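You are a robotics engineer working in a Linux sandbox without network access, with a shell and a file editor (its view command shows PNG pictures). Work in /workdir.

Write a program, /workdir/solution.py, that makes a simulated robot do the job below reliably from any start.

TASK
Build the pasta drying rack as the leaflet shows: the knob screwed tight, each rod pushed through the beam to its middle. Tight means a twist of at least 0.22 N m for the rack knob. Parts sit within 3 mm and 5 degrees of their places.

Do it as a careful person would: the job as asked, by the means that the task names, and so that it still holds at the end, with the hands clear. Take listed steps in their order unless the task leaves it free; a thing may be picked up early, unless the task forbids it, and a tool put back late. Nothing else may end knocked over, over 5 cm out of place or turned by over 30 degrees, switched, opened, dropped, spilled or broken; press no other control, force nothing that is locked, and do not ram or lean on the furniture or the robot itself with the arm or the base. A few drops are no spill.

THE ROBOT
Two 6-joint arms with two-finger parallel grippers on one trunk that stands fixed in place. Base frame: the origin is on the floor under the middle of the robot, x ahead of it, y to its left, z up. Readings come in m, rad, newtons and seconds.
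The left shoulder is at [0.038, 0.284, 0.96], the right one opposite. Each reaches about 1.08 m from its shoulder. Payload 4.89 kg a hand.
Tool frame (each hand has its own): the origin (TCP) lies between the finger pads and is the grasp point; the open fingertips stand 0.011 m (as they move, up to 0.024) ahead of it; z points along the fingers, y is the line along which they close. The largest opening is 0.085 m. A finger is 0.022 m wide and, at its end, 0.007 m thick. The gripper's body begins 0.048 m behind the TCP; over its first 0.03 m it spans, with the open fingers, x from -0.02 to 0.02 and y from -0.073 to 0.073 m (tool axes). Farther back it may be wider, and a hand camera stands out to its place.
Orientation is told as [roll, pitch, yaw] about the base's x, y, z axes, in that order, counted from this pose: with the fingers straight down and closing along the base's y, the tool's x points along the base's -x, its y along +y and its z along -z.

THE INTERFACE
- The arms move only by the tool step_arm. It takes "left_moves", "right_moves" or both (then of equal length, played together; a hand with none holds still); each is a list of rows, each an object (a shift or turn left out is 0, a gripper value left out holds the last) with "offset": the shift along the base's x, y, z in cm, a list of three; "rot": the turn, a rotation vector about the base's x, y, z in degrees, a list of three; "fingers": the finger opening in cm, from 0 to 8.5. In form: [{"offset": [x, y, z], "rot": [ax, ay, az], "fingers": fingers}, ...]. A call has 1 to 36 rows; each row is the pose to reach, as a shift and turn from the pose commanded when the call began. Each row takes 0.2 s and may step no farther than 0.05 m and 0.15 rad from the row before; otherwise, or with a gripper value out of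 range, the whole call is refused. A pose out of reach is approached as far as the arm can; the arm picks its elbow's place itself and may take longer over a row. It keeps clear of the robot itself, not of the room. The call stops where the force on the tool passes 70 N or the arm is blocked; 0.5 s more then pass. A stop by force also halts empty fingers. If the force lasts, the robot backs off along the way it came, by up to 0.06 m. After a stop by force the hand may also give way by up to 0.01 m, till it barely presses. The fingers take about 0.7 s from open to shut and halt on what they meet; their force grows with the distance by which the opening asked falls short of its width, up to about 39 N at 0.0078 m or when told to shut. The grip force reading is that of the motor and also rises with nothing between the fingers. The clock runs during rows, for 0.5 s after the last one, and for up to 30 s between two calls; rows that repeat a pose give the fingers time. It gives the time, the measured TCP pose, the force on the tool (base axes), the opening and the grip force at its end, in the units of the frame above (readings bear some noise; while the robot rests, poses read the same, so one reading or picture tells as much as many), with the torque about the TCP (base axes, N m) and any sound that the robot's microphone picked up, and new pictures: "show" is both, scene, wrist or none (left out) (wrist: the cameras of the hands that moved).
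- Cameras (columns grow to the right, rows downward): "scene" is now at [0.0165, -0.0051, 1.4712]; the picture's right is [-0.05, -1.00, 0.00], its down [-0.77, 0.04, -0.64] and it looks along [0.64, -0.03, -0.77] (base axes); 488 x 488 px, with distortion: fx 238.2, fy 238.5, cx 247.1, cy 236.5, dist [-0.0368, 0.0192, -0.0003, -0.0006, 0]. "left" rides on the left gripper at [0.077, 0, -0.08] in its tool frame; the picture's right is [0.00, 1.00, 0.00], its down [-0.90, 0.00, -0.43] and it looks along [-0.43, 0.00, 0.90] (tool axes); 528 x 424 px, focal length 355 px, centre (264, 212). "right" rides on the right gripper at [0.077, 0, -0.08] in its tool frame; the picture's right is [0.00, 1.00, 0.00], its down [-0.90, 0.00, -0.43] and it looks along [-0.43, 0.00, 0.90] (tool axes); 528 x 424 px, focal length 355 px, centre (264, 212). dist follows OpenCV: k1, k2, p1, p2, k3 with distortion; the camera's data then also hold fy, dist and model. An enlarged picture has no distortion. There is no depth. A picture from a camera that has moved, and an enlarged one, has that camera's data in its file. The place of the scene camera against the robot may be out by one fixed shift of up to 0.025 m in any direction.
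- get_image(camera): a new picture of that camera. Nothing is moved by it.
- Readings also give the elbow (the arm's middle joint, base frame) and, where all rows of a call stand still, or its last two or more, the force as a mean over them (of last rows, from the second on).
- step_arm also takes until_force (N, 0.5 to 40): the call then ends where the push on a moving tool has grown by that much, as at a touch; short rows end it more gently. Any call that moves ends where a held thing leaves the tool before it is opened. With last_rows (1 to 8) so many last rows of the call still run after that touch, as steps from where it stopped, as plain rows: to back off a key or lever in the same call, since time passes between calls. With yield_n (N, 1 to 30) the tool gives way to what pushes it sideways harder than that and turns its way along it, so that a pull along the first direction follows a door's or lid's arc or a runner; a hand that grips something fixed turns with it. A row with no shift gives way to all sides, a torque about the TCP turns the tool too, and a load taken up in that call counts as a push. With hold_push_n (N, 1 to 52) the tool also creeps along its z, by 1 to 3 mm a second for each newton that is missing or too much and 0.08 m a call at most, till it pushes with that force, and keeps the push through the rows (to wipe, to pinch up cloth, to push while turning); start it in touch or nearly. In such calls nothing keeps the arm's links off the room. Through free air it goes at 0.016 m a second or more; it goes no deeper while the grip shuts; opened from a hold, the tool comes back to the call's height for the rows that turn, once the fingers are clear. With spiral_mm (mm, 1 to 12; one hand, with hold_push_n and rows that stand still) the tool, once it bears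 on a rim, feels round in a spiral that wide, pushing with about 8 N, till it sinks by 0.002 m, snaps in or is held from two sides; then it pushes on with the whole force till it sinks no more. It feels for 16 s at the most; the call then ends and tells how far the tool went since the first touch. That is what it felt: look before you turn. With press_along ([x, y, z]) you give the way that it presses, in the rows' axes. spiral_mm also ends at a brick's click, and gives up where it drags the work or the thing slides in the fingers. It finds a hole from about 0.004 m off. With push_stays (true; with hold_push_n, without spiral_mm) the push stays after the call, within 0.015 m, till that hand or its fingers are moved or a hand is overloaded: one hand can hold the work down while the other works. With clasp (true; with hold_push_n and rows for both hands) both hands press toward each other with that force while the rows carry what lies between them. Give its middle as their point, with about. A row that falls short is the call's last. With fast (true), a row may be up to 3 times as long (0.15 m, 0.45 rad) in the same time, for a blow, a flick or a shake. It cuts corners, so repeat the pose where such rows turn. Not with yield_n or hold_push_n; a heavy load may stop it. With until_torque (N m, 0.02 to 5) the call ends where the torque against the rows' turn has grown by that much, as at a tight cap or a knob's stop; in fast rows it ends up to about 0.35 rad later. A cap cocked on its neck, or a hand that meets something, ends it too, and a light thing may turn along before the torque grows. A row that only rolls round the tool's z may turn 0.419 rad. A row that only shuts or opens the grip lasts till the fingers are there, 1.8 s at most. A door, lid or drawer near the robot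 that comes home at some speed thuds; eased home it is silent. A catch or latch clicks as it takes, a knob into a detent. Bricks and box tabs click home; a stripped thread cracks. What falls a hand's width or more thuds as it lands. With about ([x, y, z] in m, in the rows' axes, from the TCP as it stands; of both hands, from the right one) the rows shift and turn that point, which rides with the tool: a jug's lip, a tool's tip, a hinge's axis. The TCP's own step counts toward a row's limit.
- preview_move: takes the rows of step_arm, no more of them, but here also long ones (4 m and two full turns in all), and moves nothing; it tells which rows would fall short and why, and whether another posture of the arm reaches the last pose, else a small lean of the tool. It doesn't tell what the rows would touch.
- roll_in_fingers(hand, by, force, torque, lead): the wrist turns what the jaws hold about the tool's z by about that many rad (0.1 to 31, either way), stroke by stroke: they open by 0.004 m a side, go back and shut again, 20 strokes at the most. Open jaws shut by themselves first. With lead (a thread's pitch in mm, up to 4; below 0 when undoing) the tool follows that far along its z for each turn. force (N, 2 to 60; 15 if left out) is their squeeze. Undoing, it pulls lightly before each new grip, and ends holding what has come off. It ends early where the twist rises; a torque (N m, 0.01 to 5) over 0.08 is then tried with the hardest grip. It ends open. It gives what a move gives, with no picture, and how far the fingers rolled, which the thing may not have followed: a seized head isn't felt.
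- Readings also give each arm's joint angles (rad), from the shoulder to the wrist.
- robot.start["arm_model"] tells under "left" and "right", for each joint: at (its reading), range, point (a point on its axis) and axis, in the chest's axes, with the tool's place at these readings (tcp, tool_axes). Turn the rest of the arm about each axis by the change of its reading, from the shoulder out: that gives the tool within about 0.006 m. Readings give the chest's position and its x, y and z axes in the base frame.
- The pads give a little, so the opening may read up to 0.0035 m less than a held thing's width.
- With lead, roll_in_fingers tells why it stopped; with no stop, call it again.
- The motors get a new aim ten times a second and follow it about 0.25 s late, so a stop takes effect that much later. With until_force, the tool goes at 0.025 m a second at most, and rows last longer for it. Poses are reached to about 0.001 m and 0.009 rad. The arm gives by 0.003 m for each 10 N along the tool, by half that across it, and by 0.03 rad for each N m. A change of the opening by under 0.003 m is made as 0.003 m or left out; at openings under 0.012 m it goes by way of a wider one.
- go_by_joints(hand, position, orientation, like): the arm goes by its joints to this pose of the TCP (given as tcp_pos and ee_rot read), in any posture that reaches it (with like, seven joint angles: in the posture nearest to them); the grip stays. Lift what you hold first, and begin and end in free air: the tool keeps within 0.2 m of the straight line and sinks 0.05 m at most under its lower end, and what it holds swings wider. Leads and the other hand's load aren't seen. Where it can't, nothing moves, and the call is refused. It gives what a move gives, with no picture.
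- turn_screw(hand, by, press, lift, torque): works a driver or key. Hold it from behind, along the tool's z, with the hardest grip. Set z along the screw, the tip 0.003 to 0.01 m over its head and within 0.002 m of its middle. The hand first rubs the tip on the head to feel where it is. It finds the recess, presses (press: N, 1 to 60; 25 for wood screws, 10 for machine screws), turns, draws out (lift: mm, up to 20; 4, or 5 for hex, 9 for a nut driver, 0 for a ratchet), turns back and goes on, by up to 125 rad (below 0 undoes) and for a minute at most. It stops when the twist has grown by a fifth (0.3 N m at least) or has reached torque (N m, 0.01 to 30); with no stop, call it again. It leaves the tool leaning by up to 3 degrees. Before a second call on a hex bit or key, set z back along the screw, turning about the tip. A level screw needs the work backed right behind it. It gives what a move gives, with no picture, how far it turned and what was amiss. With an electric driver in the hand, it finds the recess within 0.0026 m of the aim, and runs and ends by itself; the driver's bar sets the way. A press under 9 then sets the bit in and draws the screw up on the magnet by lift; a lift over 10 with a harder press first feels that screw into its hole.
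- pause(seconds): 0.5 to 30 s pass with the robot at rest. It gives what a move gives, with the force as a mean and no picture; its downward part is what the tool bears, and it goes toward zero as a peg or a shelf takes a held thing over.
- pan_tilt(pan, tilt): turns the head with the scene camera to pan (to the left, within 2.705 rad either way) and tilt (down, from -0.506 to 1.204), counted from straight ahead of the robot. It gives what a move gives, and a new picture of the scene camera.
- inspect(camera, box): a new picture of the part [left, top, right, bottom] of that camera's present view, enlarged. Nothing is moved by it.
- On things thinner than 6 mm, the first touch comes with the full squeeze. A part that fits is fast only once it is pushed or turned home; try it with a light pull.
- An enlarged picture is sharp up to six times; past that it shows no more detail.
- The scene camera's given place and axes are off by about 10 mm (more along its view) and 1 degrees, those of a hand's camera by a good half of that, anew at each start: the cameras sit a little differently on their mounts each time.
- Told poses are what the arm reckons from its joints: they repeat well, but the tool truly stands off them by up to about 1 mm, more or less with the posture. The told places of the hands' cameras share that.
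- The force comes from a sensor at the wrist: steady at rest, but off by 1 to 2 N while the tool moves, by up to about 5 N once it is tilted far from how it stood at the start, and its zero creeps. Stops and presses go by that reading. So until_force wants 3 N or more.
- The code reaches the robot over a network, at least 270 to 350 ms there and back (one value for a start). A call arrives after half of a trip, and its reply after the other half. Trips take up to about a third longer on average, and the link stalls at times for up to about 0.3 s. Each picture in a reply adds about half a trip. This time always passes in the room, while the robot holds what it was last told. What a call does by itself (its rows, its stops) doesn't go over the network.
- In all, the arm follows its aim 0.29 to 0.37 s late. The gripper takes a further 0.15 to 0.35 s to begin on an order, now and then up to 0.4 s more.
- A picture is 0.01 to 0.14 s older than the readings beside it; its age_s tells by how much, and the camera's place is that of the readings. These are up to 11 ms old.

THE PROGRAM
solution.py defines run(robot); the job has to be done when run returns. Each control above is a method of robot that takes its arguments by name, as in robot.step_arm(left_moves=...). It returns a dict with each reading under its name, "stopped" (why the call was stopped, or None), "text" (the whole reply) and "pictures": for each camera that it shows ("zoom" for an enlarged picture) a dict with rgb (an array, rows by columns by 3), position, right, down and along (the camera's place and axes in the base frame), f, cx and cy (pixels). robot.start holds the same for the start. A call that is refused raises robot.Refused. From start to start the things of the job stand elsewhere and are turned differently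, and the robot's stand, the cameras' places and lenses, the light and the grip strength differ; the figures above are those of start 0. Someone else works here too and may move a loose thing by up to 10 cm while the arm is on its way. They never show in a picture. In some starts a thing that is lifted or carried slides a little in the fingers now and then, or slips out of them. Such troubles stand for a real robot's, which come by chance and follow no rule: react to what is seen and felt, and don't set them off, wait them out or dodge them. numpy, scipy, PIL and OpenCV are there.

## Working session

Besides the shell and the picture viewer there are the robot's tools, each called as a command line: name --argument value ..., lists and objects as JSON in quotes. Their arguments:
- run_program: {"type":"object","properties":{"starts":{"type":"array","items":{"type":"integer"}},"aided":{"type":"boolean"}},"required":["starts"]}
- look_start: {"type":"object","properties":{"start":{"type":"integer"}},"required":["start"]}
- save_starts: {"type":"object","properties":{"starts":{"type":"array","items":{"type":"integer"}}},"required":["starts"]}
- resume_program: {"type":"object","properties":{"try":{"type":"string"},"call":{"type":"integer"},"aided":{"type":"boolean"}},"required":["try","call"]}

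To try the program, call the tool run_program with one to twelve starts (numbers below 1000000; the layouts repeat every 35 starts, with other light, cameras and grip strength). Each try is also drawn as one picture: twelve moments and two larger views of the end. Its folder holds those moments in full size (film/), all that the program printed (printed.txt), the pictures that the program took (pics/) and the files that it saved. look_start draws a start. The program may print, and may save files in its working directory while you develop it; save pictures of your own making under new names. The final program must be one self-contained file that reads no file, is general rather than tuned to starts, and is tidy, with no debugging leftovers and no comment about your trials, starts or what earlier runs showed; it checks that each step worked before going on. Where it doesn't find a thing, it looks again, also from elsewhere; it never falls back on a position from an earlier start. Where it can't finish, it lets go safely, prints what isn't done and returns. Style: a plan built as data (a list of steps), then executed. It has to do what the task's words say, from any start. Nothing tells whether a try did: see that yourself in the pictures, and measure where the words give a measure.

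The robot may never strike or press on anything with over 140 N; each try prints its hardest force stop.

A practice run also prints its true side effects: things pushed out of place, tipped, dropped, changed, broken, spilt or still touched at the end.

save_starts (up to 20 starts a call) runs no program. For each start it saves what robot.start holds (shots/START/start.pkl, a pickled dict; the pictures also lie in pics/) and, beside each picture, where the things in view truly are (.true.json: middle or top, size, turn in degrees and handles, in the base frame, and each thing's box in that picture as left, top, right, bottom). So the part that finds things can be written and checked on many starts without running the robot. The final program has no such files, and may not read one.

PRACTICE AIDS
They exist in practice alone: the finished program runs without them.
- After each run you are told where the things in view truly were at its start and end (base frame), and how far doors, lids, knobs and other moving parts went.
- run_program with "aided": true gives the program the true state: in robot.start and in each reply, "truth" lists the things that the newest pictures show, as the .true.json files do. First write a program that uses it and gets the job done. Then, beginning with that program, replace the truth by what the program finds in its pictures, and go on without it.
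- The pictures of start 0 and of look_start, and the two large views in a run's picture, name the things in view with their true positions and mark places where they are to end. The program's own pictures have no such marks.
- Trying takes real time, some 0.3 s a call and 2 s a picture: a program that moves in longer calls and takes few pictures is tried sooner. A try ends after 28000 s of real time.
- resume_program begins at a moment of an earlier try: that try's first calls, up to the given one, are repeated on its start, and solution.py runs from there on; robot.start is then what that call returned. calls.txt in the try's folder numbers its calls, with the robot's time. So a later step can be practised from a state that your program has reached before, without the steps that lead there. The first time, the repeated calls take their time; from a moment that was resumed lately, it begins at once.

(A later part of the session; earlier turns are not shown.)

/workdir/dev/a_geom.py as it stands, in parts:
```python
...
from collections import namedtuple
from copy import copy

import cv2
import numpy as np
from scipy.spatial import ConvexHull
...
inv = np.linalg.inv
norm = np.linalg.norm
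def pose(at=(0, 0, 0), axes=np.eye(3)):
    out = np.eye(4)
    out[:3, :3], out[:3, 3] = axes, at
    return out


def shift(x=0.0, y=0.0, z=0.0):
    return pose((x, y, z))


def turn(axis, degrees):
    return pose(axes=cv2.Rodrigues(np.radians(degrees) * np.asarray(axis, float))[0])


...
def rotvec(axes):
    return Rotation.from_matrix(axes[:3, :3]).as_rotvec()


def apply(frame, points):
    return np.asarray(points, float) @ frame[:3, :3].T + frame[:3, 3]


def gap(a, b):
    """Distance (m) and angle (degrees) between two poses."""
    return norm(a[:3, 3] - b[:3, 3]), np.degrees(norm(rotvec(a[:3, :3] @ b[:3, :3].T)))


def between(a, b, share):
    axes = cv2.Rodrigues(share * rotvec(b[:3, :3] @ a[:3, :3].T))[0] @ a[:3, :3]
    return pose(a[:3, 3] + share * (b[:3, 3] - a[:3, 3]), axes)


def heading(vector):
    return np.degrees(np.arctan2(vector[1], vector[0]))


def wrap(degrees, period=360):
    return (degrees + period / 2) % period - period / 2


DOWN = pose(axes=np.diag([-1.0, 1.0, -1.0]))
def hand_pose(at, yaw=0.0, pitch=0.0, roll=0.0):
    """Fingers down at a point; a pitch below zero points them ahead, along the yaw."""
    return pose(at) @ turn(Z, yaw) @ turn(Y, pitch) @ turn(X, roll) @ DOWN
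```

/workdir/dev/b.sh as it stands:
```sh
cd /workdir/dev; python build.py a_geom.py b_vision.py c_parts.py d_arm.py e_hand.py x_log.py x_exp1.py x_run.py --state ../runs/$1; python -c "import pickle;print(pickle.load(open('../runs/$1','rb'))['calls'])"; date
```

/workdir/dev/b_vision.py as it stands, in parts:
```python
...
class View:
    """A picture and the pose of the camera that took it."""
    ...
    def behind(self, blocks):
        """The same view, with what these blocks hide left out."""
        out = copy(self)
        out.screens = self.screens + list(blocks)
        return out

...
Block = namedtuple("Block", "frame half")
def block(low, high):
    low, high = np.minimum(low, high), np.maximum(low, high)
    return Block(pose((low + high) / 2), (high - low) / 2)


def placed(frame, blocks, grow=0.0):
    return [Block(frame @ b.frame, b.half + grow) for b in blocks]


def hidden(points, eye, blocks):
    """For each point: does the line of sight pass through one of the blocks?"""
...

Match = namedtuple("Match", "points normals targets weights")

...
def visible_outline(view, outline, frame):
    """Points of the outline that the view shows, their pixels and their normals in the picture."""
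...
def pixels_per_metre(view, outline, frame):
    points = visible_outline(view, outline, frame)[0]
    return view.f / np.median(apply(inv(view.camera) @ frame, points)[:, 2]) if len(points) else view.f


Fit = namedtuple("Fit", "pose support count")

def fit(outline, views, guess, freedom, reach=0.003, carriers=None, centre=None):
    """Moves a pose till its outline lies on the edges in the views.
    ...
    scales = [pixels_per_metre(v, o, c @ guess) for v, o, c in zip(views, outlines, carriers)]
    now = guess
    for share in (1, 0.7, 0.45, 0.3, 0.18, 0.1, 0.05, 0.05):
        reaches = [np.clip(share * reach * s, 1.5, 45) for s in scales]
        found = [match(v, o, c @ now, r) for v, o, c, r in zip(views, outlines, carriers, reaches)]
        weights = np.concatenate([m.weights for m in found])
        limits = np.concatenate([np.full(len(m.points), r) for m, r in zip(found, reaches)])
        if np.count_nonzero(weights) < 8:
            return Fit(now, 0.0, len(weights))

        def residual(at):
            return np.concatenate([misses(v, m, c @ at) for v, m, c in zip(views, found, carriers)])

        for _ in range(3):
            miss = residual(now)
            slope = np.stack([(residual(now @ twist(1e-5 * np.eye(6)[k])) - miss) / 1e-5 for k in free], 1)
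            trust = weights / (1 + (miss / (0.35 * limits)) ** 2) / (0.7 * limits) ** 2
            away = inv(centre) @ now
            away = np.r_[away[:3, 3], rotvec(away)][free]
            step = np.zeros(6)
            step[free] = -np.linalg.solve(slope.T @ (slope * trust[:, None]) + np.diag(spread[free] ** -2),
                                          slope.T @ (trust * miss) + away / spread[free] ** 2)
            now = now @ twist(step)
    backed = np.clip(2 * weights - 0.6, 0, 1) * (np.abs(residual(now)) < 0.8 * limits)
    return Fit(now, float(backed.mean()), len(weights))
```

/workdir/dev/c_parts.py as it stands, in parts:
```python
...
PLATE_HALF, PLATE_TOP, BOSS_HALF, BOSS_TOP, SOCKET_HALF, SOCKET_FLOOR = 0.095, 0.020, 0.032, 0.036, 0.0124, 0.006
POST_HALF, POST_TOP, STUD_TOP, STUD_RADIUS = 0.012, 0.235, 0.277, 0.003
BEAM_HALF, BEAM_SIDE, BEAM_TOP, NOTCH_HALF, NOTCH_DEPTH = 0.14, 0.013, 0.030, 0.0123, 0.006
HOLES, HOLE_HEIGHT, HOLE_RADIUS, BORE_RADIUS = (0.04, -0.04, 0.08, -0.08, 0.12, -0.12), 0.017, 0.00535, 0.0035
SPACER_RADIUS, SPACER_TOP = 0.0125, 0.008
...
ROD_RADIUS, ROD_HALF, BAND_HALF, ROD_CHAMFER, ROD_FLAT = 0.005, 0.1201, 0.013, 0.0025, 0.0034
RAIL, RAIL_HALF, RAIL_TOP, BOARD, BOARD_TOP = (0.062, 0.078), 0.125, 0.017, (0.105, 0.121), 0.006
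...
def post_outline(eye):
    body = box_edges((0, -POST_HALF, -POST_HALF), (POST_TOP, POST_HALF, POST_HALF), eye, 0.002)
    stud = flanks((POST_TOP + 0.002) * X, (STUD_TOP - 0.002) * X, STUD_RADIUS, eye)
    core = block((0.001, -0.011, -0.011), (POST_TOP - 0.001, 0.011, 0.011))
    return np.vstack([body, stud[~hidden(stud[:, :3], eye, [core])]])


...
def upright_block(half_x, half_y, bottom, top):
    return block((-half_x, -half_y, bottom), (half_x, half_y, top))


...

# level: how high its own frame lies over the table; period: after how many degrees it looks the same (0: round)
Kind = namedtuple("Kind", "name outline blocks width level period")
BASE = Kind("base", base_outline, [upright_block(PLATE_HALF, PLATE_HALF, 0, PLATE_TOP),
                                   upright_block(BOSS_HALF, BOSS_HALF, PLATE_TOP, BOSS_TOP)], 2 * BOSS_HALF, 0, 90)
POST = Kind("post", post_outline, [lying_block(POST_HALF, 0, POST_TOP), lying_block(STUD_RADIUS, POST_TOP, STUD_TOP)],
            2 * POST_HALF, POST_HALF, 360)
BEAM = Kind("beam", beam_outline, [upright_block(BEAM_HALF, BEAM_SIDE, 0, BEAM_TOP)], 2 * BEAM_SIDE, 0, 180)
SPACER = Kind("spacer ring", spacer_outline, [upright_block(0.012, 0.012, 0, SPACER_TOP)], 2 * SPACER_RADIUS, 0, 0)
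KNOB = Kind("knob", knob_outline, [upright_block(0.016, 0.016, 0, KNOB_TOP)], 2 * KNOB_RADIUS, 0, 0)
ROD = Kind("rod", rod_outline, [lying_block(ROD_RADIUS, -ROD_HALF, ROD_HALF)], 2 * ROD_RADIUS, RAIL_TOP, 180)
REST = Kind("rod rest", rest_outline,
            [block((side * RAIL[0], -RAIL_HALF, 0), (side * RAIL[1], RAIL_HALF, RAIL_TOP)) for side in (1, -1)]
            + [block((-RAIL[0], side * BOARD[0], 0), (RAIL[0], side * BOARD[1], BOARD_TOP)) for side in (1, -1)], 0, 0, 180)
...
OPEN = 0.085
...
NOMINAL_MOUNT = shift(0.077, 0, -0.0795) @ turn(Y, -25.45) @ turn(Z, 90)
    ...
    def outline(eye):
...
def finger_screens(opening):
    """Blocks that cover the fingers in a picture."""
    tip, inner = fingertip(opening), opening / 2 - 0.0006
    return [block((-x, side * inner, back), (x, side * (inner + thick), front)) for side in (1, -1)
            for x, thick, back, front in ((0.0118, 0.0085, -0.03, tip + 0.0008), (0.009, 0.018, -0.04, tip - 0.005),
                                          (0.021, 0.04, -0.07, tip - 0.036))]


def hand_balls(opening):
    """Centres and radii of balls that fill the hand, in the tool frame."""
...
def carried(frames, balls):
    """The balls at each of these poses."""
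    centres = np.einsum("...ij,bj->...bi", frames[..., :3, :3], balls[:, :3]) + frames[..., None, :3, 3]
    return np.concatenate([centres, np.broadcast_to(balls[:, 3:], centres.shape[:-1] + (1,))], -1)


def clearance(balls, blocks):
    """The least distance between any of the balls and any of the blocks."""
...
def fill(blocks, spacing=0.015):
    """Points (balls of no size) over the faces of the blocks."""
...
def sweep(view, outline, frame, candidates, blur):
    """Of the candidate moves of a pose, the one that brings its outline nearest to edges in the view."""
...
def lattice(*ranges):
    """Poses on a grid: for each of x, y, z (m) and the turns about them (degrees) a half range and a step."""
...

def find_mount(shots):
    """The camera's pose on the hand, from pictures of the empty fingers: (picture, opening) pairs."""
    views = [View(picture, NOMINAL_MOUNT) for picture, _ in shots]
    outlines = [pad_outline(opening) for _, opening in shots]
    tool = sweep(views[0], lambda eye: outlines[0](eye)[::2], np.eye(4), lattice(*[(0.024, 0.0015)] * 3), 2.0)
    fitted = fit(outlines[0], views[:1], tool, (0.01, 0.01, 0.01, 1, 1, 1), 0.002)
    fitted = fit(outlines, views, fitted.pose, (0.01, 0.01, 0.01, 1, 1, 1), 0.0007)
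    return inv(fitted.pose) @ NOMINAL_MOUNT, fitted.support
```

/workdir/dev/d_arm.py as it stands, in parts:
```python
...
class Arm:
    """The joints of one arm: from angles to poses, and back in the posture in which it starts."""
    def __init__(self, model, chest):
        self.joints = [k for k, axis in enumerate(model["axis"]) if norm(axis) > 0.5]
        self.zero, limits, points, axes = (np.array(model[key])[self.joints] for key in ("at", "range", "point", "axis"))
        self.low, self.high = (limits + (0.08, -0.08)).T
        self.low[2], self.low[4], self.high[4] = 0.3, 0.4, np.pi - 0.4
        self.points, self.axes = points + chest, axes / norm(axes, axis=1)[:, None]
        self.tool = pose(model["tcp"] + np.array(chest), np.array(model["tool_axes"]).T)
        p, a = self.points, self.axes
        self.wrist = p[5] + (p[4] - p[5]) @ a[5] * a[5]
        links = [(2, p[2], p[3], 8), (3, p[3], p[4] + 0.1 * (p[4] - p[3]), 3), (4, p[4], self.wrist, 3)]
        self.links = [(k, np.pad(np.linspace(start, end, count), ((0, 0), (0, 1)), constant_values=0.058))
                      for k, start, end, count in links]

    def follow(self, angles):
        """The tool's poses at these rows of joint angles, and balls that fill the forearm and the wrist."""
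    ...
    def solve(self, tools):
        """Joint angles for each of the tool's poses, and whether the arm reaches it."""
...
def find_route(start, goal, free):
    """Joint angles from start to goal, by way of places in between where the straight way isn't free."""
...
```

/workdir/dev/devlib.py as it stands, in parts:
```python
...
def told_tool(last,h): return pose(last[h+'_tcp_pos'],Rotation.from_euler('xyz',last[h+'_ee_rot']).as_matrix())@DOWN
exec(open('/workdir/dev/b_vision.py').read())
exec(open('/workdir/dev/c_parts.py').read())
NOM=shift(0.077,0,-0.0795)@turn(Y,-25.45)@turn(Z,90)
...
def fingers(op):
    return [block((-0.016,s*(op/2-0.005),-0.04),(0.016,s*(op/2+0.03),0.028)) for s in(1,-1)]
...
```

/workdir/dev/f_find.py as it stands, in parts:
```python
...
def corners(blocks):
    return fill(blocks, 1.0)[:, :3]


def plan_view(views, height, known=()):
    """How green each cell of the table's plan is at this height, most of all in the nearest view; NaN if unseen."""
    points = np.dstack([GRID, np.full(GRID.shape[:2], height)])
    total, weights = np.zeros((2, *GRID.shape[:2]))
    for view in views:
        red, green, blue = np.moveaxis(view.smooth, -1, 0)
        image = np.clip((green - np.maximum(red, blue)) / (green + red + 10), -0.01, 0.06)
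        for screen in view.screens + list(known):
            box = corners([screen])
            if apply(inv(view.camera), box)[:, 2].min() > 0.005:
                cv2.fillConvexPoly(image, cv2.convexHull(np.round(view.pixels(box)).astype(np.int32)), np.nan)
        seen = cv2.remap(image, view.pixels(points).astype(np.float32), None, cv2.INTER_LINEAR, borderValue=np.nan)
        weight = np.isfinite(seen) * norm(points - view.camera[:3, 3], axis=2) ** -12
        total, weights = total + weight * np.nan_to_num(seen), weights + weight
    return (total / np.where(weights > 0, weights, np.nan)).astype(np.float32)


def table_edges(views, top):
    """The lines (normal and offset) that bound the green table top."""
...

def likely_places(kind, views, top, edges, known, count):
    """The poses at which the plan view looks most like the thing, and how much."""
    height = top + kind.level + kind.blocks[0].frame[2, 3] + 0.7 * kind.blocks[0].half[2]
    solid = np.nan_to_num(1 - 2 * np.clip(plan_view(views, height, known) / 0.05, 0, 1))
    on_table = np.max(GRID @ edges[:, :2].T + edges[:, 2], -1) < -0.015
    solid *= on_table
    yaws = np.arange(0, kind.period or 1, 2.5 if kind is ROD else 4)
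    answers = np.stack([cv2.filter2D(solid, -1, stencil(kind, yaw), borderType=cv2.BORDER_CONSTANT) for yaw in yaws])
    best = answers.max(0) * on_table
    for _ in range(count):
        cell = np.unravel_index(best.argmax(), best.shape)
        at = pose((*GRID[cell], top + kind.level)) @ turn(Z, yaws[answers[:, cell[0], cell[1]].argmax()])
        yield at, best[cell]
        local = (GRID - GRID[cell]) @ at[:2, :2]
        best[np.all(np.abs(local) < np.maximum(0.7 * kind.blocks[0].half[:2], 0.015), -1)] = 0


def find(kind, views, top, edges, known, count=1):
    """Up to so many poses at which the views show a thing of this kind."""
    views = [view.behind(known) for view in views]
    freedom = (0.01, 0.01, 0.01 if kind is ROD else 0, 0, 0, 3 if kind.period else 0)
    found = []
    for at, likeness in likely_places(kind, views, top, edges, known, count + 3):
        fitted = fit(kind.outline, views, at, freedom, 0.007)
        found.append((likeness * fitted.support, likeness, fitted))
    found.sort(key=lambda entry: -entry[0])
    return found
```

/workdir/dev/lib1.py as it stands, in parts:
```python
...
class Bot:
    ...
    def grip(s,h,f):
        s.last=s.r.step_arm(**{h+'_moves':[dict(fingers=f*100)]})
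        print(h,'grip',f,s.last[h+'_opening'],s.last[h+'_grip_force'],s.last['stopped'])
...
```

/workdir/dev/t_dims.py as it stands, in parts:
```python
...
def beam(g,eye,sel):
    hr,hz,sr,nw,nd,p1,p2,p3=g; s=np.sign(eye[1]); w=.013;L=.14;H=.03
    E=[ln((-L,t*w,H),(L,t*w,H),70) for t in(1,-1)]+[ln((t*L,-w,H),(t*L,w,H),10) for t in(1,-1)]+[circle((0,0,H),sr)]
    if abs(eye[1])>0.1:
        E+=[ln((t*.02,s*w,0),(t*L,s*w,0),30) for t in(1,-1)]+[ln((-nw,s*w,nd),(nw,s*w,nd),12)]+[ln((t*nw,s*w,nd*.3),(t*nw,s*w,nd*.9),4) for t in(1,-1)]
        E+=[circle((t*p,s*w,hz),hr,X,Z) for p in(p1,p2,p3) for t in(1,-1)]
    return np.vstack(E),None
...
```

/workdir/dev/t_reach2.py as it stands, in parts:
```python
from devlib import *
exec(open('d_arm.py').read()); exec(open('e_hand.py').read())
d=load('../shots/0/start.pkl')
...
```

```bash
cd /workdir/dev; mkdir -p old; cp [a-f]_*.py x_log.py old/; python - <<'E'
import re
def sub(f, a, b, n=1):
    s = open(f).read(); assert s.count(a) >= 1, (f, a); open(f, 'w').write(s.replace(a, b) if n == 0 else s.replace(a, b, n))
sub('a_geom.py', "from copy import copy\n", "from copy import copy\nfrom dataclasses import dataclass\nfrom itertools import product\n")
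# vision
sub('b_vision.py', '''Match = namedtuple(''', '''def moved(outline, frame):
    """The outline of a thing that stands at this pose."""
    def moved_outline(eye):
        edges = outline(apply(inv(frame), eye))
        return np.hstack([apply(frame, edges[:, :3]), edges[:, 3:] @ frame[:3, :3].T])
    return moved_outline


Match = namedtuple(''')
sub('b_vision.py', '''Fit = namedtuple("Fit", "pose support count")''', '''Fit = namedtuple("Fit", "pose support weakest count")''')
sub('b_vision.py', "return Fit(now, 0.0, len(weights))", "return Fit(now, 0.0, 0.0, len(weights))")
sub('b_vision.py', '''    return Fit(now, float(backed.mean()), len(weights))''',
'''    say = (slope[:, free < 2] / max(scales)) ** 2
    return Fit(now, backed.mean(), np.min((backed @ say + 0.5) / (say.sum(0) + 0.5), initial=1), len(weights))''')
# parts
sub('c_parts.py', "(STUD_TOP - 0.002) * X, STUD_RADIUS, eye)", "(STUD_TOP - 0.002) * X, STUD_RADIUS, eye, 0.0007)")
sub('c_parts.py', '''# level: how high its own frame lies over the table; period: after how many degrees it looks the same (0: round)
Kind = namedtuple("Kind", "name outline blocks width level period")
''', '''@dataclass(eq=False)
class Kind:
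    name: str
    outline: object
    blocks: list
    width: float    # between the fingers
    level: float    # of its own frame over the table
    period: float   # the degrees after which it looks the same; 0 if it is round


''')
sub('c_parts.py', '''def find_mount(shots):''', '''def track(outline, views, guess, freedom, reach, moves, carriers=None):
    """Like fit, but where the outline isn't clearly at the guess, it is also sought at these moves of it."""
    fitted = fit(outline, views, guess, freedom, reach, carriers)
    if min(fitted.support, fitted.weakest) > CLEAR:
        return fitted
    carrier = carriers[0] if carriers else np.eye(4)
    blur = np.clip(0.0007 * pixels_per_metre(views[0], outline, carrier @ guess), 1.5, 10)
    start = inv(carrier) @ sweep(views[0], outline, carrier @ guess, moves, blur)
    return max(fitted, fit(outline, views, start, freedom, reach, carriers), key=lambda f: f.support + f.weakest)


def find_mount(shots):''')
sub('b_vision.py', '''Fit = namedtuple(''', '''CLEAR, PLAUSIBLE = 0.85, 0.5
Fit = namedtuple(''')
# arm
sub('d_arm.py', '''(limits + (0.08, -0.08)).T
        self.low[2], self.low[4], self.high[4] = 0.3, 0.4, np.pi - 0.4''', '''(limits + (0.04, -0.04)).T
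        self.low[2], self.low[4], self.high[4] = 0.17, 0.27, np.pi - 0.27''')
E
cat > e_hand.py <<'E'


class Trouble(Exception):
    """Something didn't go as it should."""


@dataclass(eq=False)
class Thing:
    kind: Kind
    pose: np.ndarray

    def blocks(self, grow=0.0):
        return placed(self.pose, self.kind.blocks, grow)


def camera_pose(picture):
    axes = np.array([picture["right"], picture["down"], picture["along"]]).T
    return pose(picture["position"], Rotation.from_matrix(axes).as_matrix())


def steps_between(a, b, step):
    distance, angle = gap(a, b)
    count = int(max(distance / step, angle / min(6.0, 300 * step))) + 1
    return [between(a, b, (k + 1) / count) for k in range(count)]


class Hand:
    """One arm with its gripper and camera. Its poses count as the camera's told place has them."""

    def __init__(self, robot, readings, side):
        self.robot, self.readings, self.side = robot, readings, side
        self.arm = Arm(readings["arm_model"][side], readings["chest position"])
        self.lens, self.mount, self.offset, self.aim = None, NOMINAL_MOUNT, np.eye(4), self.told
        self.held = None      # the kind of thing in the fingers
        self.grip = None      # its pose in the tool's frame
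        self.home = None      # the place that it was taken from
        self.way_out = None   # the pose to draw back to from close work

    def call(self, control, **arguments):
        reply = getattr(self.robot, control)(**arguments)
        self.readings.update(reply)
        return reply

    def read(self, name):
        return np.array(self.readings[f"{self.side}_{name}"])

    @property
    def told(self):
        return pose(self.read("tcp_pos"), Rotation.from_euler("xyz", self.read("ee_rot")).as_matrix()) @ DOWN

    @property
    def tool(self):
        return self.told @ self.offset

    @property
    def target(self):
        return self.aim @ self.offset

    @property
    def opening(self):
        return float(np.clip(self.read("opening"), 0, OPEN))

    @property
    def angles(self):
        return self.read("joint angles")[self.arm.joints]

    def load(self, tool, grow=0.0):
        """The blocks of the held thing, with the tool at this pose."""
        return placed(tool @ self.grip, self.held.blocks, grow) if self.held else []

    def blocks(self):
        """Blocks round this arm, for the other one to keep away from."""
        (tool,), (balls,) = self.arm.follow(self.angles[None])
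        hand = [block((-0.045, -0.045, -0.25), (0.1, 0.045, -0.07)), block((-0.02, -0.075, -0.08), (0.02, 0.075, 0.024))]
        return [Block(pose(ball[:3]), np.full(3, 0.055)) for ball in balls] + placed(tool, hand) + self.load(tool)

    def room(self, angles, opening, blocks, load=()):
        """How far the arm, the hand and its load keep from the blocks at each row of joint angles."""
        tools, arm = self.arm.follow(angles)
        hand = carried(tools, np.vstack([hand_balls(opening), *load]))
        apart = norm(hand[:, 5:, None, :3] - arm[:, None, :8, :3], axis=-1) - hand[:, 5:, None, 3]
        return np.minimum(clearance(np.concatenate([arm, hand], 1), blocks), apart.min((1, 2)) - 0.04)

    def effort(self, tools, opening, blocks, margin=0.002):
        """How awkward each of these poses is for the arm; endless where it lacks the reach or the room."""
        angles, _ = self.arm.solve(tools)
        slack = np.minimum(angles - self.arm.low, self.arm.high - angles).min(1)
        good = slack > 0.15
        if good.any():
            good[good] = self.room(angles[good], opening, blocks) > margin
        return np.where(good, 0.3 * np.abs(angles[:, 5]) + 2 * np.maximum(0.5 - slack, 0), np.inf)

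    def play(self, tools, opening=None, **options):
        """Takes the tool through these poses, a row each. Returns why it stopped short, if it did."""
        for first in range(0, len(tools), 26):
            way = [tool @ inv(self.offset) for tool in tools[first:first + 26]]
            rows = [{"offset": (100 * (to[:3, 3] - self.aim[:3, 3])).tolist(),
                     "rot": np.degrees(rotvec(to @ inv(self.aim))).tolist()} for to in way]
            if opening is not None:
                rows[0]["fingers"] = 100 * opening
            stopped = self.call("step_arm", **{f"{self.side}_moves": rows}, **options)["stopped"]
            if stopped:
                fine = [p for a, b in zip([self.aim] + way, way) for p in steps_between(a, b, 0.0002)]
                self.aim = min(fine, key=lambda p: norm(p[:3, 3] - self.read("tcp_pos")))
            else:
                self.aim = way[-1]
            distance, angle = gap(self.aim, self.told)
            if distance > 0.012 or angle > 4:
                self.aim, stopped = self.told, stopped or "fell short"
            self.check_load()
            if stopped:
                return stopped
        return None

    def straight(self, goal, step=0.02, rest=0, **options):
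        return self.play(steps_between(self.target, goal, step) + [goal] * rest, **options)

    def glide(self, goal, step=0.02, rest=0, opening=None):
        """Goes straight to a pose through free air."""
        stopped = self.straight(goal, step, rest, opening=opening)
        if stopped:
            raise Trouble(f"the {self.side} hand was stopped: {stopped}")

    def travel(self, goal, blocks, opening=None):
        """Goes to a pose by a way that keeps clear of the blocks."""
        (end,), (reached,) = self.arm.solve([goal])
        if not reached:
            raise Trouble(f"the {self.side} arm doesn't reach there")
        load = fill(self.load(np.eye(4)), 0.025) if self.held else ()
        widest = max(self.opening, opening or 0)
        start = self.angles
        least = self.room(np.array([start, end]), widest, blocks, load) - 0.002
        if least[1] < -0.005:
            raise Trouble(f"there is no room for the {self.side} hand")

        def spaced(a, b):
            return np.linspace(a, b, 2 + int(norm(b - a) / 0.02))

        def free(a, b):
            angles = spaced(a, b)
            needed = np.minimum(least[0] + 0.05 * norm(angles - start, axis=1), least[1] + 0.05 * norm(angles - end, axis=1))
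            return (np.all((angles >= np.minimum(self.arm.low, start)) & (angles <= np.maximum(self.arm.high, start)))
                    and np.all(self.room(angles, widest, blocks, load) > np.minimum(needed, 0.03)))

        way = find_route(start, end, free)
        if way is None:
            raise Trouble(f"the {self.side} arm finds no way")
        rows = []
        for a, b in zip(way, way[1:]):
            tools = self.arm.follow(spaced(a, b))[0]
            spans = np.array([gap(p, q) for p, q in zip(tools, tools[1:])]) / (0.035, 6.0)
            count = int(spans.max() * len(spans)) + 1
            rows += [*self.arm.follow(np.linspace(a, b, count + 1)[1:])[0], tools[-1]]
        self.way_out = None
        stopped = self.play(rows[:-2] + [goal] * 3, opening)
        self.aim = self.told
        if stopped:
            raise Trouble(f"the {self.side} arm was stopped on its way: {stopped}")

    def settle(self, goal, point=(0, 0, 0), tolerance=0.0003):
        """Corrects the aim till the tool stands at the goal; most of all this point of its frame."""
        self.glide(goal, rest=2)
        for _ in range(3):
            miss = apply(goal, point) - apply(self.tool, point)
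            if norm(miss) < tolerance:
                break
            self.aim = pose(-0.8 * miss) @ self.aim
            self.play([goal] * 3)

    def set_fingers(self, opening):
        self.call("step_arm", **{f"{self.side}_moves": [{"fingers": 100 * opening}]})

    def check_load(self):
        if self.held and self.opening < self.held.width - 0.006:
            name, self.held = self.held.name, None
            raise Trouble(f"the {name} slipped out of the fingers")

    def let_go(self, opening):
        """Opens the fingers and draws them back."""
        self.held, self.way_out = None, self.target @ shift(z=-0.06)
        self.set_fingers(opening)
        self.glide(self.way_out)

    def steady_force(self):
        self.call("pause", seconds=0.5)
        return self.read("mean force")

    def picture(self, box=None):
        if box is None:
            return self.call("get_image", camera=self.side)["pictures"][self.side]
        return self.call("inspect", camera=self.side, box=[int(b) for b in box])["pictures"]["zoom"]

    def calibrate(self):
        """Finds how the camera sits on the hand, from pictures of the empty fingers."""
        shots = []
        for opening, close_up in ((0.06, False), (0.04, True), (0.025, True), (OPEN, False)):
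            self.call("step_arm", **{f"{self.side}_moves": [{"fingers": 100 * opening}] * 7})
            if not shots:
                self.lens = self.picture()
            height, width = self.lens["rgb"].shape[:2]
            box = (width / 4, height / 2, 3 * width / 4, height) if close_up else None
            shots.append((self.picture(box) if shots else self.lens, self.opening))
        self.mount, support = find_mount(shots)
        return support > PLAUSIBLE

    def look(self, blocks=None):
        """A view from the hand's camera; if blocks are given, enlarged to just hold them."""
        box = None
        if blocks:
            whole = View(self.lens, self.tool @ self.mount)
            pixels = np.clip(whole.pixels(fill(blocks, 0.05)[:, :3]), 0, whole.size)
            share = np.clip(np.max((pixels.max(0) - pixels.min(0) + 12) / whole.size), 0.2, 1)
            corner = np.clip((pixels.max(0) + pixels.min(0) - share * whole.size) / 2, 0, (1 - share) * whole.size)
            box = np.r_[corner, corner + share * whole.size] if share < 0.9 else None
        picture = self.picture(box)
        tool = camera_pose(picture) @ inv(NOMINAL_MOUNT)
        self.offset = inv(self.told) @ tool
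        return View(picture, tool @ self.mount, tool, placed(tool, finger_screens(self.opening)))

    def regard(self, *views):
        """Measures how the held thing sits in the fingers."""
        views = views or [self.look(self.load(self.tool, 0.006))]
        slides = lattice((0.015, 0.0015), None, (0.015, 0.0015), None, (21, 1.5))
        fitted = track(moved(self.held.outline, self.grip), views, np.eye(4), (0.002, 0.0003, 0.002, 0.3, 2, 0.3), 0.002,
                       slides, [view.tool for view in views])
        if fitted.support > PLAUSIBLE:
            self.grip = fitted.pose @ self.grip
        return fitted.support > PLAUSIBLE
E
python - <<'E'
s=open('/workdir/dev/f_find.py').read()
k=s.index('def find(kind')
s=s[:k]+'''def middle(kind):
    return kind.blocks[0].frame[:3, 3]


def find(kind, views, top, edges, known, count=1):
    """Up to so many poses at which the views show a thing of this kind."""
    views = [view.behind(known) for view in views]
    freedom = (0.01, 0.01, 0.01 if kind in (BASE, ROD) else 0, 0, 0, 3 if kind.period else 0)
    ends = [np.eye(4)] + [shift(x=POST_TOP) @ turn(Z, 180)] * (kind is POST)
    candidates = []
    for at, likeness in likely_places(kind, views, top, edges, known, count + 3):
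        view = max(views, key=lambda v: len(visible_outline(v, kind.outline, at)[0]) ** 2 / norm(v.camera[:3, 3] - at[:3, 3]))
        fitted = max((fit(kind.outline, [view], at @ end, freedom, 0.007) for end in ends), key=lambda f: f.support)
        if likeness > 0.4 and fitted.support > PLAUSIBLE:
            candidates.append((likeness * fitted.support, fitted.pose))
    found = []
    for _, at in sorted(candidates, key=lambda entry: -entry[0]):
        axis = np.pad(apply(at, np.linspace(-1, 1, 21)[:, None] * kind.blocks[0].half[0] * X + middle(kind)), ((0, 0), (0, 1)))
        taken = [b for other in found for b in placed(other, kind.blocks)] + list(known)
        if np.mean(clearance(axis[:, None], taken) < 0.002) < 0.4:
            found.append(at)
    return found[:count]
'''
open('/workdir/dev/f_find.py','w').write(s)
E
```

```text
(no output)
```

```bash
cd /workdir/dev; python - <<'E'
def sub(f, a, b):
    s = open(f).read(); assert s.count(a) == 1, (f, a, s.count(a)); open(f, 'w').write(s.replace(a, b))
sub('c_parts.py', "2 * ROD_RADIUS, RAIL_TOP, 180)", "2 * ROD_RADIUS, ROD_RADIUS, 180)")
s=open('f_find.py').read()
k=s.index('def middle(kind')
s=s[:k]+'''def find(kind, views, top, edges, known, count):
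    """Up to so many things of this kind that the views show beside the known ones."""
    screens = [b for thing in known if not (kind is ROD and thing.kind is REST) for b in thing.blocks(0.005)]
    views = [view.behind(screens) for view in views]
    freedom = (0.01, 0.01, 0.01 if kind in (BASE, ROD) else 0, 0, 0, 3 if kind.period else 0)
    ends = [np.eye(4)] + [shift(x=POST_TOP) @ turn(Z, 180)] * (kind is POST)
    level = top + (ROD_RADIUS + RAIL_TOP) / 2 if kind is ROD else top + kind.level
    candidates = []
    for at, likeness in likely_places(kind, views, level, edges, count + 3):
        view = max(views, key=lambda v: len(visible_outline(v, kind.outline, at)[0]) ** 2 / norm((v.camera - at)[:3, 3]))
        fitted = max((fit(kind.outline, [view], at @ end, freedom, 0.007) for end in ends), key=lambda f: f.support)
        if likeness > 0.4 and fitted.support > PLAUSIBLE:
            candidates.append((likeness * fitted.support, Thing(kind, fitted.pose)))
    found = []
    for _, thing in sorted(candidates, key=lambda entry: -entry[0]):
        frame, half = thing.blocks()[0]
        axis = carried(frame, np.linspace(-1, 1, 21)[:, None] * (half[0], 0, 0, 0))
        if np.mean(clearance(axis[:, None], [b for other in known + found for b in other.blocks()]) < 0.003) < 0.4:
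            found.append(thing)
    return found[:count]
'''
s=s.replace('def plan_view(views, height, known=()):','def plan_view(views, height):').replace('view.screens + list(known)','view.screens')
s=s.replace('def likely_places(kind, views, top, edges, known, count):','def likely_places(kind, views, level, edges, count):')
s=s.replace('height = top + kind.level + kind','height = level + kind').replace('plan_view(views, height, known)','plan_view(views, height)').replace('top + kind.level)) @','level)) @')
open('f_find.py','w').write(s)
E
cat > g_bench.py <<'E'


# ---------------------------------------------------------------- the rack, and how its parts are held

@dataclass(eq=False)
class Seat:
    """A part's place in the rack. The rack's frame lies on top of the post, x along the beam."""
    kind: Kind
    pose: np.ndarray
    side: str = "left"   # the hand that brings the part
    entry: float = 0.0   # how far over its place the part meets the socket or the stud
    hover: float = 0.0   # how far over that it is aimed
    rest: float = 0.0    # how far over its place it comes to rest

    def blocks(self, rack, grow=0.0):
        return placed(rack @ self.pose, self.kind.blocks, grow)


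STUD, DECK = STUD_TOP - POST_TOP, BEAM_TOP - NOTCH_DEPTH
BASE_SEAT = Seat(BASE, shift(z=-POST_TOP - SOCKET_FLOOR))
POST_SEAT = Seat(POST, shift(z=-POST_TOP) @ turn(Y, -90), entry=BOSS_TOP - SOCKET_FLOOR, hover=0.012)
BEAM_SEAT = Seat(BEAM, shift(z=-NOTCH_DEPTH), entry=STUD + NOTCH_DEPTH, hover=0.008)
SPACER_SEAT = Seat(SPACER, shift(z=DECK) @ turn(Z, 30), entry=STUD - DECK, hover=0.015)
KNOB_SEAT = Seat(KNOB, shift(z=DECK + SPACER_TOP) @ turn(Z, 30), entry=STUD - DECK - SPACER_TOP, hover=0.015, rest=0.007)
ROD_SEATS = [Seat(ROD, shift(x, 0, HOLE_HEIGHT - NOTCH_DEPTH) @ turn(Z, 90), "right") for x in HOLES]
SEATS = [BASE_SEAT, POST_SEAT, BEAM_SEAT, SPACER_SEAT, KNOB_SEAT, *ROD_SEATS]

HOVER, LIFT, SIDE_STEP = 0.08, 0.06, 0.05
ROD_WAY = [(-0.04, 0.11), (-0.16, 0.06), (-0.16, -0.009), (-0.143, -0.009)]   # along and over the hole's axis


def rack_outline(seats):
    """The edges near the top of the post, with these parts in their seats."""
    def crown_outline(eye):
        out = []
        for seat in seats:
            edges = moved(seat.kind.outline, seat.pose)(eye)
            others = [b for other in seats if other is not seat for b in other.blocks(np.eye(4), -0.0002)]
            out.append(edges[(edges[:, 2] > -0.03) & ~hidden(edges[:, :3], eye, others)])
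        return np.vstack(out)
    return crown_outline


def stations(seat, rack, tool):
    """The poses that the tool, at this pose on the part, passes on its way into the seat and out again."""
    home = rack @ seat.pose @ tool
    if seat.kind is ROD:
        way = [rack @ seat.pose @ shift(x, 0, z) @ tool for x, z in ROD_WAY]
    else:
        way = [shift(z=seat.entry + seat.hover) @ home @ shift(y=side * SIDE_STEP) for side in (1, -1)]
    return np.array(way + [home, home @ shift(z=-LIFT)])


Grasp = namedtuple("Grasp", "tool opening cost")


def grasps(kind, point, fingers, leans, yaws=(0,)):
    """Poses of the tool in a part's frame. fingers: how low their tips reach and their opening, from roomy to tight."""
    out = []
    for (rank, (floor, opening)), lean, yaw in product(enumerate(fingers), leans, yaws):
        tool = hand_pose(point, yaw, lean)
        balls = carried(tool, hand_balls(kind.width))
        tool = tool @ shift(z=(np.min(balls[:, 2] - balls[:, 3]) - floor) / -tool[2, 2])
        out.append(Grasp(tool, opening, 2 * rank + abs(lean) / 25))
    return out


LEANS = (0, -15, -28, 15, 30, 45)
FINGERS = {BASE: [(0.0225, OPEN)], POST: [(-0.009, 0.045), (-0.003, 0.033)], BEAM: [(0.008, 0.045), (0.013, 0.034)],
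           SPACER: [(0.001, 0.04), (0.001, 0.033)], KNOB: [(0.006, 0.05), (0.009, 0.042)],
           ROD: [(-0.0092, 0.028), (-0.0065, 0.022), (-0.004, 0.02)]}
TO_CARRY = {BASE: grasps(BASE, 0.028 * Z, FINGERS[BASE], LEANS[:-1]),
            POST: grasps(POST, 0.12 * X, FINGERS[POST], LEANS, (0, 180)),
            BEAM: grasps(BEAM, 0.02 * Z, FINGERS[BEAM], LEANS),
            SPACER: grasps(SPACER, 0.004 * Z, FINGERS[SPACER], LEANS),
            KNOB: grasps(KNOB, 0.016 * Z, FINGERS[KNOB], LEANS),
            ROD: grasps(ROD, 0 * X, FINGERS[ROD][-1:], LEANS)}
TO_BUILD = {POST: grasps(POST, 0.08 * X, FINGERS[POST][:1], (45,)),
            BEAM: grasps(BEAM, 0.02 * Z, FINGERS[BEAM], (0, -10)),
            SPACER: grasps(SPACER, 0.004 * Z, FINGERS[SPACER], (0, -15)),
            KNOB: grasps(KNOB, 0.016 * Z, FINGERS[KNOB], (0,)),
            ROD: grasps(ROD, -0.042 * X, FINGERS[ROD], (-25,))}


def spins(kind):
    """The turns that leave a lying part as it is, and what speaks against taking it so."""
    pairs = list(product(np.arange(0, 360, kind.period or 15), range(-40, 41, 10) if kind is ROD else [0]))
    return np.array([turn(Z, yaw) @ turn(X, roll) for yaw, roll in pairs]), np.abs(pairs)[:, 1] / 25


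# ---------------------------------------------------------------- the work place

PARKS = {"left": hand_pose((0.5, 0.55, 1.1)), "right": hand_pose((0.5, -0.55, 1.1))}
FIRST_GUESS_OF_TOP = 0.74
FAR = 1.02   # nothing is put down beyond this, where the leaflet and other things stand


class Bench:
    """The two hands, and what is known of the table and the things on it."""

    def __init__(self, robot):
        readings = dict(robot.start)
        self.hands = {side: Hand(robot, readings, side) for side in PARKS}
        self.top, self.edges, self.back = FIRST_GUESS_OF_TOP, None, FAR + 0.04
        self.loose, self.built, self.rack = [], [], None

    def lying(self, kind):
        return [thing for thing in self.loose if thing.kind is kind]

    def place(self, seat):
        return self.rack @ seat.pose

    def furniture(self):
        return [block((0.5, -1.2, 0.6), (1.5, 1.2, self.top - 0.004)), block((self.back, -1.2, 0.6), (1.5, 1.2, 1.3)),
                block((0.6, 0.7, 0.6), (1.5, 1.2, 1.0)), block((0.6, -0.8, 0.6), (1.5, -1.2, 1.0))]

    def blocks(self, without=None, grow=0.0):
        """The blocks of all loose and built parts but this one."""
        return ([b for thing in self.loose if thing is not without for b in thing.blocks(grow)]
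                + [b for seat in self.built if seat is not without for b in seat.blocks(self.rack, grow)])

    def surroundings(self, thing, seats):
        """What the hand has to keep clear of at a loose thing, with the rack built as far as these seats."""
        gone = {seat.kind for seat in seats if seat not in self.built} - {ROD}
        others = [b for other in self.loose if other is not thing and other.kind not in gone for b in other.blocks()]
        return self.furniture() + others + [b for seat in seats for b in seat.blocks(self.rack, 0.015 * (seat.kind is not BASE))]

    def go(self, side, tool, opening=None, unknown=0.0):
        """Brings a hand to a pose, with the other one parked; over unknown things of this height on the table."""
        (other,) = PARKS.keys() - {side}
        self.park(other)
        self.travel(side, tool, opening, unknown)
        return self.hands[side]

    def travel(self, side, tool, opening=None, unknown=0.0):
        (other,) = PARKS.keys() - {side}
        cover = [block((0.5, -1.2, 0.6), (1.5, 1.2, self.top + unknown))]
        self.hands[side].travel(tool, self.furniture() + cover + self.blocks() + self.hands[other].blocks(), opening)

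    def park(self, side):
        if gap(self.hands[side].tool, PARKS[side])[0] > 0.02:
            self.travel(side, PARKS[side], OPEN)

    def inside(self, points):
        """How far each set of points keeps within the table's edges."""
        return -np.max(points[..., :2] @ self.edges[:, :2].T + self.edges[:, 2], (-1, -2))

    def take_stock(self, views):
        """Finds the base and all loose things in the views. Returns the names of those that are missing."""
        first = self.edges is None
        self.edges = table_edges(views, self.top)
        upper = [Thing(seat.kind, self.place(seat)) for seat in self.built[1:]]
        self.loose, missing = [], []
        for kind in (BASE, REST, BEAM, POST, ROD, KNOB, SPACER):
            wanted = 1 if kind in (BASE, REST) else sum(seat.kind is kind for seat in SEATS if seat not in self.built)
            found = find(kind, views, self.top, self.edges, upper + self.loose, wanted) if wanted else []
            if first and kind is BASE and found:
                self.top = found[0].pose[2, 3]
            for thing in found:
                levels = (ROD_RADIUS, RAIL_TOP) if kind is ROD else (kind.level,)
                thing.pose[2, 3] = min(self.top + np.array(levels), key=lambda z: abs(z - thing.pose[2, 3]))
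                self.back = max(self.back, corners(thing.blocks())[:, 0].max() + 0.03)
            self.loose += found
            missing += [kind.name] * (len(found) < wanted and kind is not REST)
        if self.built:
            for base in self.lying(BASE):
                self.loose.remove(base)
                distance, angle = gap(self.rack_on(base.pose), self.rack)
                if distance > 0.006 or angle > 3:
                    self.rack = self.rack_on(base.pose)
        return missing

    def rack_on(self, base):
        """The rack's frame over a base at this pose, turned as nearly as can be like the present one."""
        return min(base @ spins(BASE)[0] @ inv(BASE_SEAT.pose), key=lambda rack: gap(rack, self.rack)[1])


# ---------------------------------------------------------------- planning

Pick = namedtuple("Pick", "cost side thing spin grasp goal")


def efforts(hand, places, grasp, blocks):
    """For each of a part's poses: how awkward it is to take the part or to leave it there."""
    tools = places @ grasp.tool
    out = hand.effort(tools, grasp.opening, blocks)
    for further, opening in ((tools @ shift(z=-HOVER), OPEN), (shift(z=LIFT) @ tools, grasp.opening)):
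        good = np.isfinite(out)
        if good.any():
            out[good] = np.maximum(out[good], hand.effort(further[good], opening, blocks))
    return out


def plan_take(bench, side, thing, grasp, blocks):
    turns, costs = spins(thing.kind)
    costs = costs + grasp.cost + efforts(bench.hands[side], thing.pose @ turns, grasp, blocks)
    return Pick(costs.min(), side, thing, turns[costs.argmin()], grasp, None)


def cheapest(picks):
    return min((pick for pick in picks if np.isfinite(pick.cost)), key=lambda pick: pick.cost, default=None)


def before(seat):
    return SEATS[:SEATS.index(seat)]


def grasps_into(bench, seat, rack):
    """The grasps with which the seat's hand gets its part into a rack that stands there."""
    blocks = bench.furniture() + [b for other in before(seat) for b in other.blocks(rack, -0.003)]
    return [grasp for grasp in TO_BUILD[seat.kind]
            if np.isfinite(bench.hands[seat.side].effort(stations(seat, rack, grasp.tool), grasp.opening, blocks, 0)).all()]


def plan_fetch(bench, seat):
    """The best way to take a part for this seat from where it lies, or None."""
    usable = grasps_into(bench, seat, bench.rack)
    return cheapest(plan_take(bench, seat.side, thing, grasp, bench.surroundings(thing, before(seat)))
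                    for thing in bench.lying(seat.kind) for grasp in usable)


def free_spots(bench, kind, without, near):
    """Poses at which such a thing lies clear of all else and of the rack's site, and what speaks against each."""
    middle = kind.blocks[0].frame[0, 3] * X
    grid = lattice((0.21, 0.03), (0.6, 0.03), None, None, None, (180, 15 if kind.period else 30))
    spots = shift(0.8, 0, bench.top + kind.level) @ grid @ pose(-middle)
    ends = carried(spots, fill(kind.blocks, 1.0))
    spots = spots[(bench.inside(ends) > 0.025) & (ends[..., 0].max(1) < FAR)]
    site = BASE_SEAT.blocks(bench.rack) if kind is not BASE else []
    apart = clearance(carried(spots, fill(kind.blocks, 0.03)), bench.blocks(without) + site)
    costs = 40 * np.maximum(0.06 - apart, 0) + norm((spots[:, :3, :3] @ middle + spots[:, :3, 3])[:, :2] - near[:2], axis=1) / 0.2
    return spots[apart > 0.03], costs[apart > 0.03]


def plan_put(hand, grasp, goals, costs, blocks):
    """The cost of the best of these goals for a thing that is held so, and that goal."""
    order = np.argsort(costs)[:np.count_nonzero(np.isfinite(costs))]
    if not len(order):
        return np.inf, None
    order = np.unique(order[(np.linspace(0, 1, 300) ** 2 * (len(order) - 1)).round().astype(int)])
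    costs = costs[order] + efforts(hand, goals[order], grasp, blocks)
    return costs.min(), goals[order][costs.argmin()]


def plan_carry(bench, thing, goals, costs):
    """The best way to bring a thing to one of the goals, or None."""
    blocks = bench.surroundings(thing, bench.built)
    takes = [plan_take(bench, side, thing, grasp, blocks) for side in bench.hands for grasp in TO_CARRY[thing.kind]]
    best = None
    for take in sorted(takes, key=lambda pick: pick.cost):
        if np.isfinite(take.cost) and (best is None or take.cost + costs.min() < best.cost):
            cost, goal = plan_put(bench.hands[take.side], take.grasp, goals, costs, blocks)
            best = cheapest([take._replace(cost=take.cost + cost, goal=goal), *filter(None, [best])])
    return best


def plan_handy(bench, thing):
    """A way to lay a part where its hand can take it for the rack; failing that, toward the middle of the table."""
    seat = next(seat for seat in SEATS if seat.kind is thing.kind and seat not in bench.built)
    spots, costs = free_spots(bench, thing.kind, thing, thing.blocks()[0].frame[:3, 3])
    for grasp in grasps_into(bench, seat, bench.rack)[:1] if len(spots) else []:
        handy = costs + efforts(bench.hands[seat.side], spots, grasp, bench.surroundings(thing, before(seat)))
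        pick = plan_carry(bench, thing, spots, handy)
        if pick:
            return pick
    spots, costs = free_spots(bench, thing.kind, thing, bench.rack[:3, 3])
    costs[norm((spots - thing.pose)[:, :3, 3], axis=1) < 0.05] = np.inf
    return plan_carry(bench, thing, spots, costs) if len(spots) else None


def plan_rehouse(bench, thing):
    """A way to make a part handy or, where the fingers don't get at it, to move one of its neighbours."""
    neighbours = [other for other in bench.loose if other is not thing and other.kind not in (BASE, REST)
                  and clearance(fill(other.blocks()), thing.blocks()) < 0.03]
    return next(filter(None, (plan_handy(bench, part) for part in [thing] + neighbours)), None)
E
cat > h_steps.py <<'E'


# ---------------------------------------------------------------- handling

def locate(bench, hand, thing, rise=0.0005):
    """Measures a loose thing from close by."""
    view = hand.look(thing.blocks(0.01)).behind(bench.blocks(thing))
    tilt = 0.5 if thing.kind is ROD else 0
    fitted = track(thing.kind.outline, [view], thing.pose, (0.005, 0.005, rise, 0, tilt, 2 if thing.kind.period else 0), 0.005,
                   lattice((0.012, 0.002), (0.012, 0.002), None, None, None, (4, 1) if thing.kind.period else None))
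    if min(fitted.support, fitted.weakest + 0.2) < PLAUSIBLE:
        raise Trouble(f"the {thing.kind.name} isn't where it lay")
    thing.pose = fitted.pose


def close_on(hand, kind, place, grasp):
    """Lowers the fingers round a part and shuts them."""
    tool = place @ grasp.tool
    hand.way_out = tool @ shift(z=-LIFT)
    hand.glide(tool @ shift(z=-0.035), opening=grasp.opening)
    if hand.straight(tool, rest=2, until_force=6):
        if gap(hand.tool, tool)[0] > 0.004:
            raise Trouble(f"the fingers met something on their way to the {kind.name}")
        hand.glide(hand.target @ shift(z=-0.001))
    hand.set_fingers(0)
    if abs(hand.opening - kind.width) > 0.003:
        hand.set_fingers(grasp.opening)
        raise Trouble(f"the fingers missed the {kind.name}")
    miss = (inv(tool) @ hand.tool)[:3, 3]
    hand.held, hand.grip, hand.home = kind, shift(-miss[0], 0, -miss[2]) @ inv(grasp.tool), place


def take(bench, pick):
    """Looks at a thing and picks it up, unless it lies too far off for the grasp that was planned."""
    thing, planned = pick.thing, pick.thing.pose
    hand = bench.go(pick.side, planned @ pick.spin @ pick.grasp.tool @ shift(z=-HOVER), OPEN)
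    locate(bench, hand, thing, 0.002 if thing.kind is ROD else 0.0005)
    distance, angle = gap(planned, thing.pose)
    if distance > 0.008 or angle > 4:
        return False
    close_on(hand, thing.kind, thing.pose @ pick.spin, pick.grasp)
    bench.loose.remove(thing)
    hand.way_out = shift(z=LIFT) @ hand.target
    hand.glide(hand.way_out, 0.012)
    return True


def put(bench, side, place, opening):
    """Sets the held thing down."""
    def tool(height):
        return shift(z=height) @ place @ inv(hand.grip)

    hand = bench.hands[side]
    bench.go(side, tool(0.05))
    hand.regard()
    hand.way_out = tool(0.05)
    if not hand.straight(tool(0.008), until_force=6):
        hand.straight(tool(-0.006), 0.002, until_force=4)
    bench.loose.append(Thing(hand.held, place))
    if (hand.tool @ hand.grip)[2, 3] > place[2, 3] + 0.005:
        raise Trouble(f"something lies where the {hand.held.name} is to go")
    hand.let_go(opening)


def carry(bench, pick):
    if take(bench, pick):
        put(bench, pick.side, pick.goal, pick.grasp.opening)


def rehouse(bench, things):
    pick = next(filter(None, (plan_rehouse(bench, thing) for thing in things)), None)
    if not pick:
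        raise Trouble(f"neither hand can move the {things[0].kind.name}")
    carry(bench, pick)


def fetch(bench, seat):
    """Takes a part for this seat. Returns the grasp, or None if it first had to be moved or seen anew."""
    if not grasps_into(bench, seat, bench.rack):
        raise Trouble("the rack stands out of reach")
    pick = plan_fetch(bench, seat)
    if not pick:
        return rehouse(bench, bench.lying(seat.kind))
    return pick.grasp if take(bench, pick) else None


def regard(hand, *views):
    if not hand.regard(*views):
        raise Trouble(f"the {hand.held.name} isn't to be seen in the fingers")


def sight(bench, hand, over, outline, guess):
    """Measures something on top of the rack from both sides of a pose of the tool."""
    views = []
    for side in (1, -1):
        hand.glide(over @ shift(y=side * SIDE_STEP), rest=3)
        view = hand.look(placed(bench.rack, [upright_block(0.025, 0.025, -0.015, 0.065)]))
        views.append(view.behind(hand.load(view.tool, 0.001)))
    fitted = track(outline, views, guess, (0.003, 0.003, 0.003, 0.2, 0.2, 1), 0.003, lattice(*[(0.012, 0.0015)] * 3))
    if fitted.support < PLAUSIBLE:
        raise Trouble("the top of the rack doesn't look as it should")
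    return fitted.pose


def aim_at_socket(bench, hand, over):
    hand.glide(over, rest=3)
    view = hand.look()
    regard(hand, view)
    fitted = track(BASE.outline, [view.behind(hand.load(view.tool, 0.001))], bench.place(BASE_SEAT),
                   (0.003, 0.003, 0.002, 0.2, 0.2, 1), 0.003, lattice((0.012, 0.002), (0.012, 0.002)))
    if fitted.support < PLAUSIBLE:
        raise Trouble("the base isn't where it stood")
    bench.rack = fitted.pose @ inv(BASE_SEAT.pose)


def aim_at_stud(bench, hand, over):
    bench.rack = sight(bench, hand, over, rack_outline(bench.built), bench.rack)
    hand.glide(over, rest=2)
    regard(hand)


def lower(bench, seat):
    """Brings the held part over its seat and lowers it till it is home; where it catches, it aims anew."""
    def tool(height, aside=(0, 0)):
        return bench.rack @ shift(*aside, height) @ seat.pose @ inv(hand.grip)

    def height():
        return (inv(bench.rack) @ hand.tool @ hand.grip - seat.pose)[2, 3]

    hand, over = bench.hands[seat.side], seat.entry + seat.hover
    bench.go(seat.side, tool(over + 0.03) if seat is POST_SEAT else tool(over) @ shift(0, SIDE_STEP, -0.005))
    regard(hand)
    for aside in 0.001 * np.array([(0, 0), (0, 0), (1, 0), (-1, 0), (0, 1), (0, -1)]):
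        (aim_at_socket if seat is POST_SEAT else aim_at_stud)(bench, hand, tool(over))
        hand.way_out = tool(over)
        hand.settle(tool(seat.entry + 0.003, aside), hand.grip[:3, 3])
        hand.straight(tool(-0.005, aside), 0.003, until_force=5)
        if seat.rest + 0.0015 < height() < seat.entry - 0.01:
            hand.straight(tool(-0.008, aside), 0.002, until_force=12)
        if seat is BEAM_SEAT:
            hand.regard()
        if height() < seat.rest + 0.002:
            return
        hand.glide(tool(over), 0.005)
    raise Trouble(f"the {seat.kind.name} doesn't go home")


def run_down(hand):
    """Screws the knob down till the twist rises, and draws the fingers back."""
    hand.held = None
    for _ in range(4):
        if hand.call("roll_in_fingers", hand=hand.side, by=25, lead=1.0, force=15, torque=0.08)["stopped"]:
            break
    hand.aim = hand.told
    hand.let_go(0.055)


TIGHT = 0.33   # N m; half as much again as is asked for
STEADYING_PUSH = 15   # N; keeps the rack from turning on the table


def wring(hand):
    """Turns the gripped knob in small steps till the twist says that it is tight."""
    def step(degrees, push=STEADYING_PUSH):
        hand.call("step_arm", **{f"{hand.side}_moves": [{"rot": [0, 0, -degrees]}] * 3}, hold_push_n=push)
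        return float(hand.read("torque")[2])

    zero = (step(0) + step(0)) / 2
    twists, turned = [0.0, 0.0], 0.0
    while np.mean(twists[-2:]) < TIGHT and turned < 75:
        degrees = float(np.clip((TIGHT - max(twists)) / 0.03, 1.5, 8))
        turned += degrees
        twists.append(step(degrees) - zero)
    step(-1.5, 1)
    hand.aim = hand.told
    return np.mean(twists[-2:]) >= TIGHT


def find_beam(bench, view, freedom=(0.005, 0.005, 0.002, 0.5, 0.5, 2), reach=0.005):
    view = view.behind([b for seat in bench.built[3:] for b in seat.blocks(bench.rack, 0.001)])
    moves = lattice(*[(4 * spread, 0.002) if spread else None for spread in freedom[:2]], None, None, None, (3 * freedom[5], 1.5))
    fitted = track(BEAM.outline, [view], bench.place(BEAM_SEAT), freedom, reach, moves)
    if fitted.support < PLAUSIBLE:
        raise Trouble("the beam isn't where it was")
    bench.rack = fitted.pose @ inv(BEAM_SEAT.pose)


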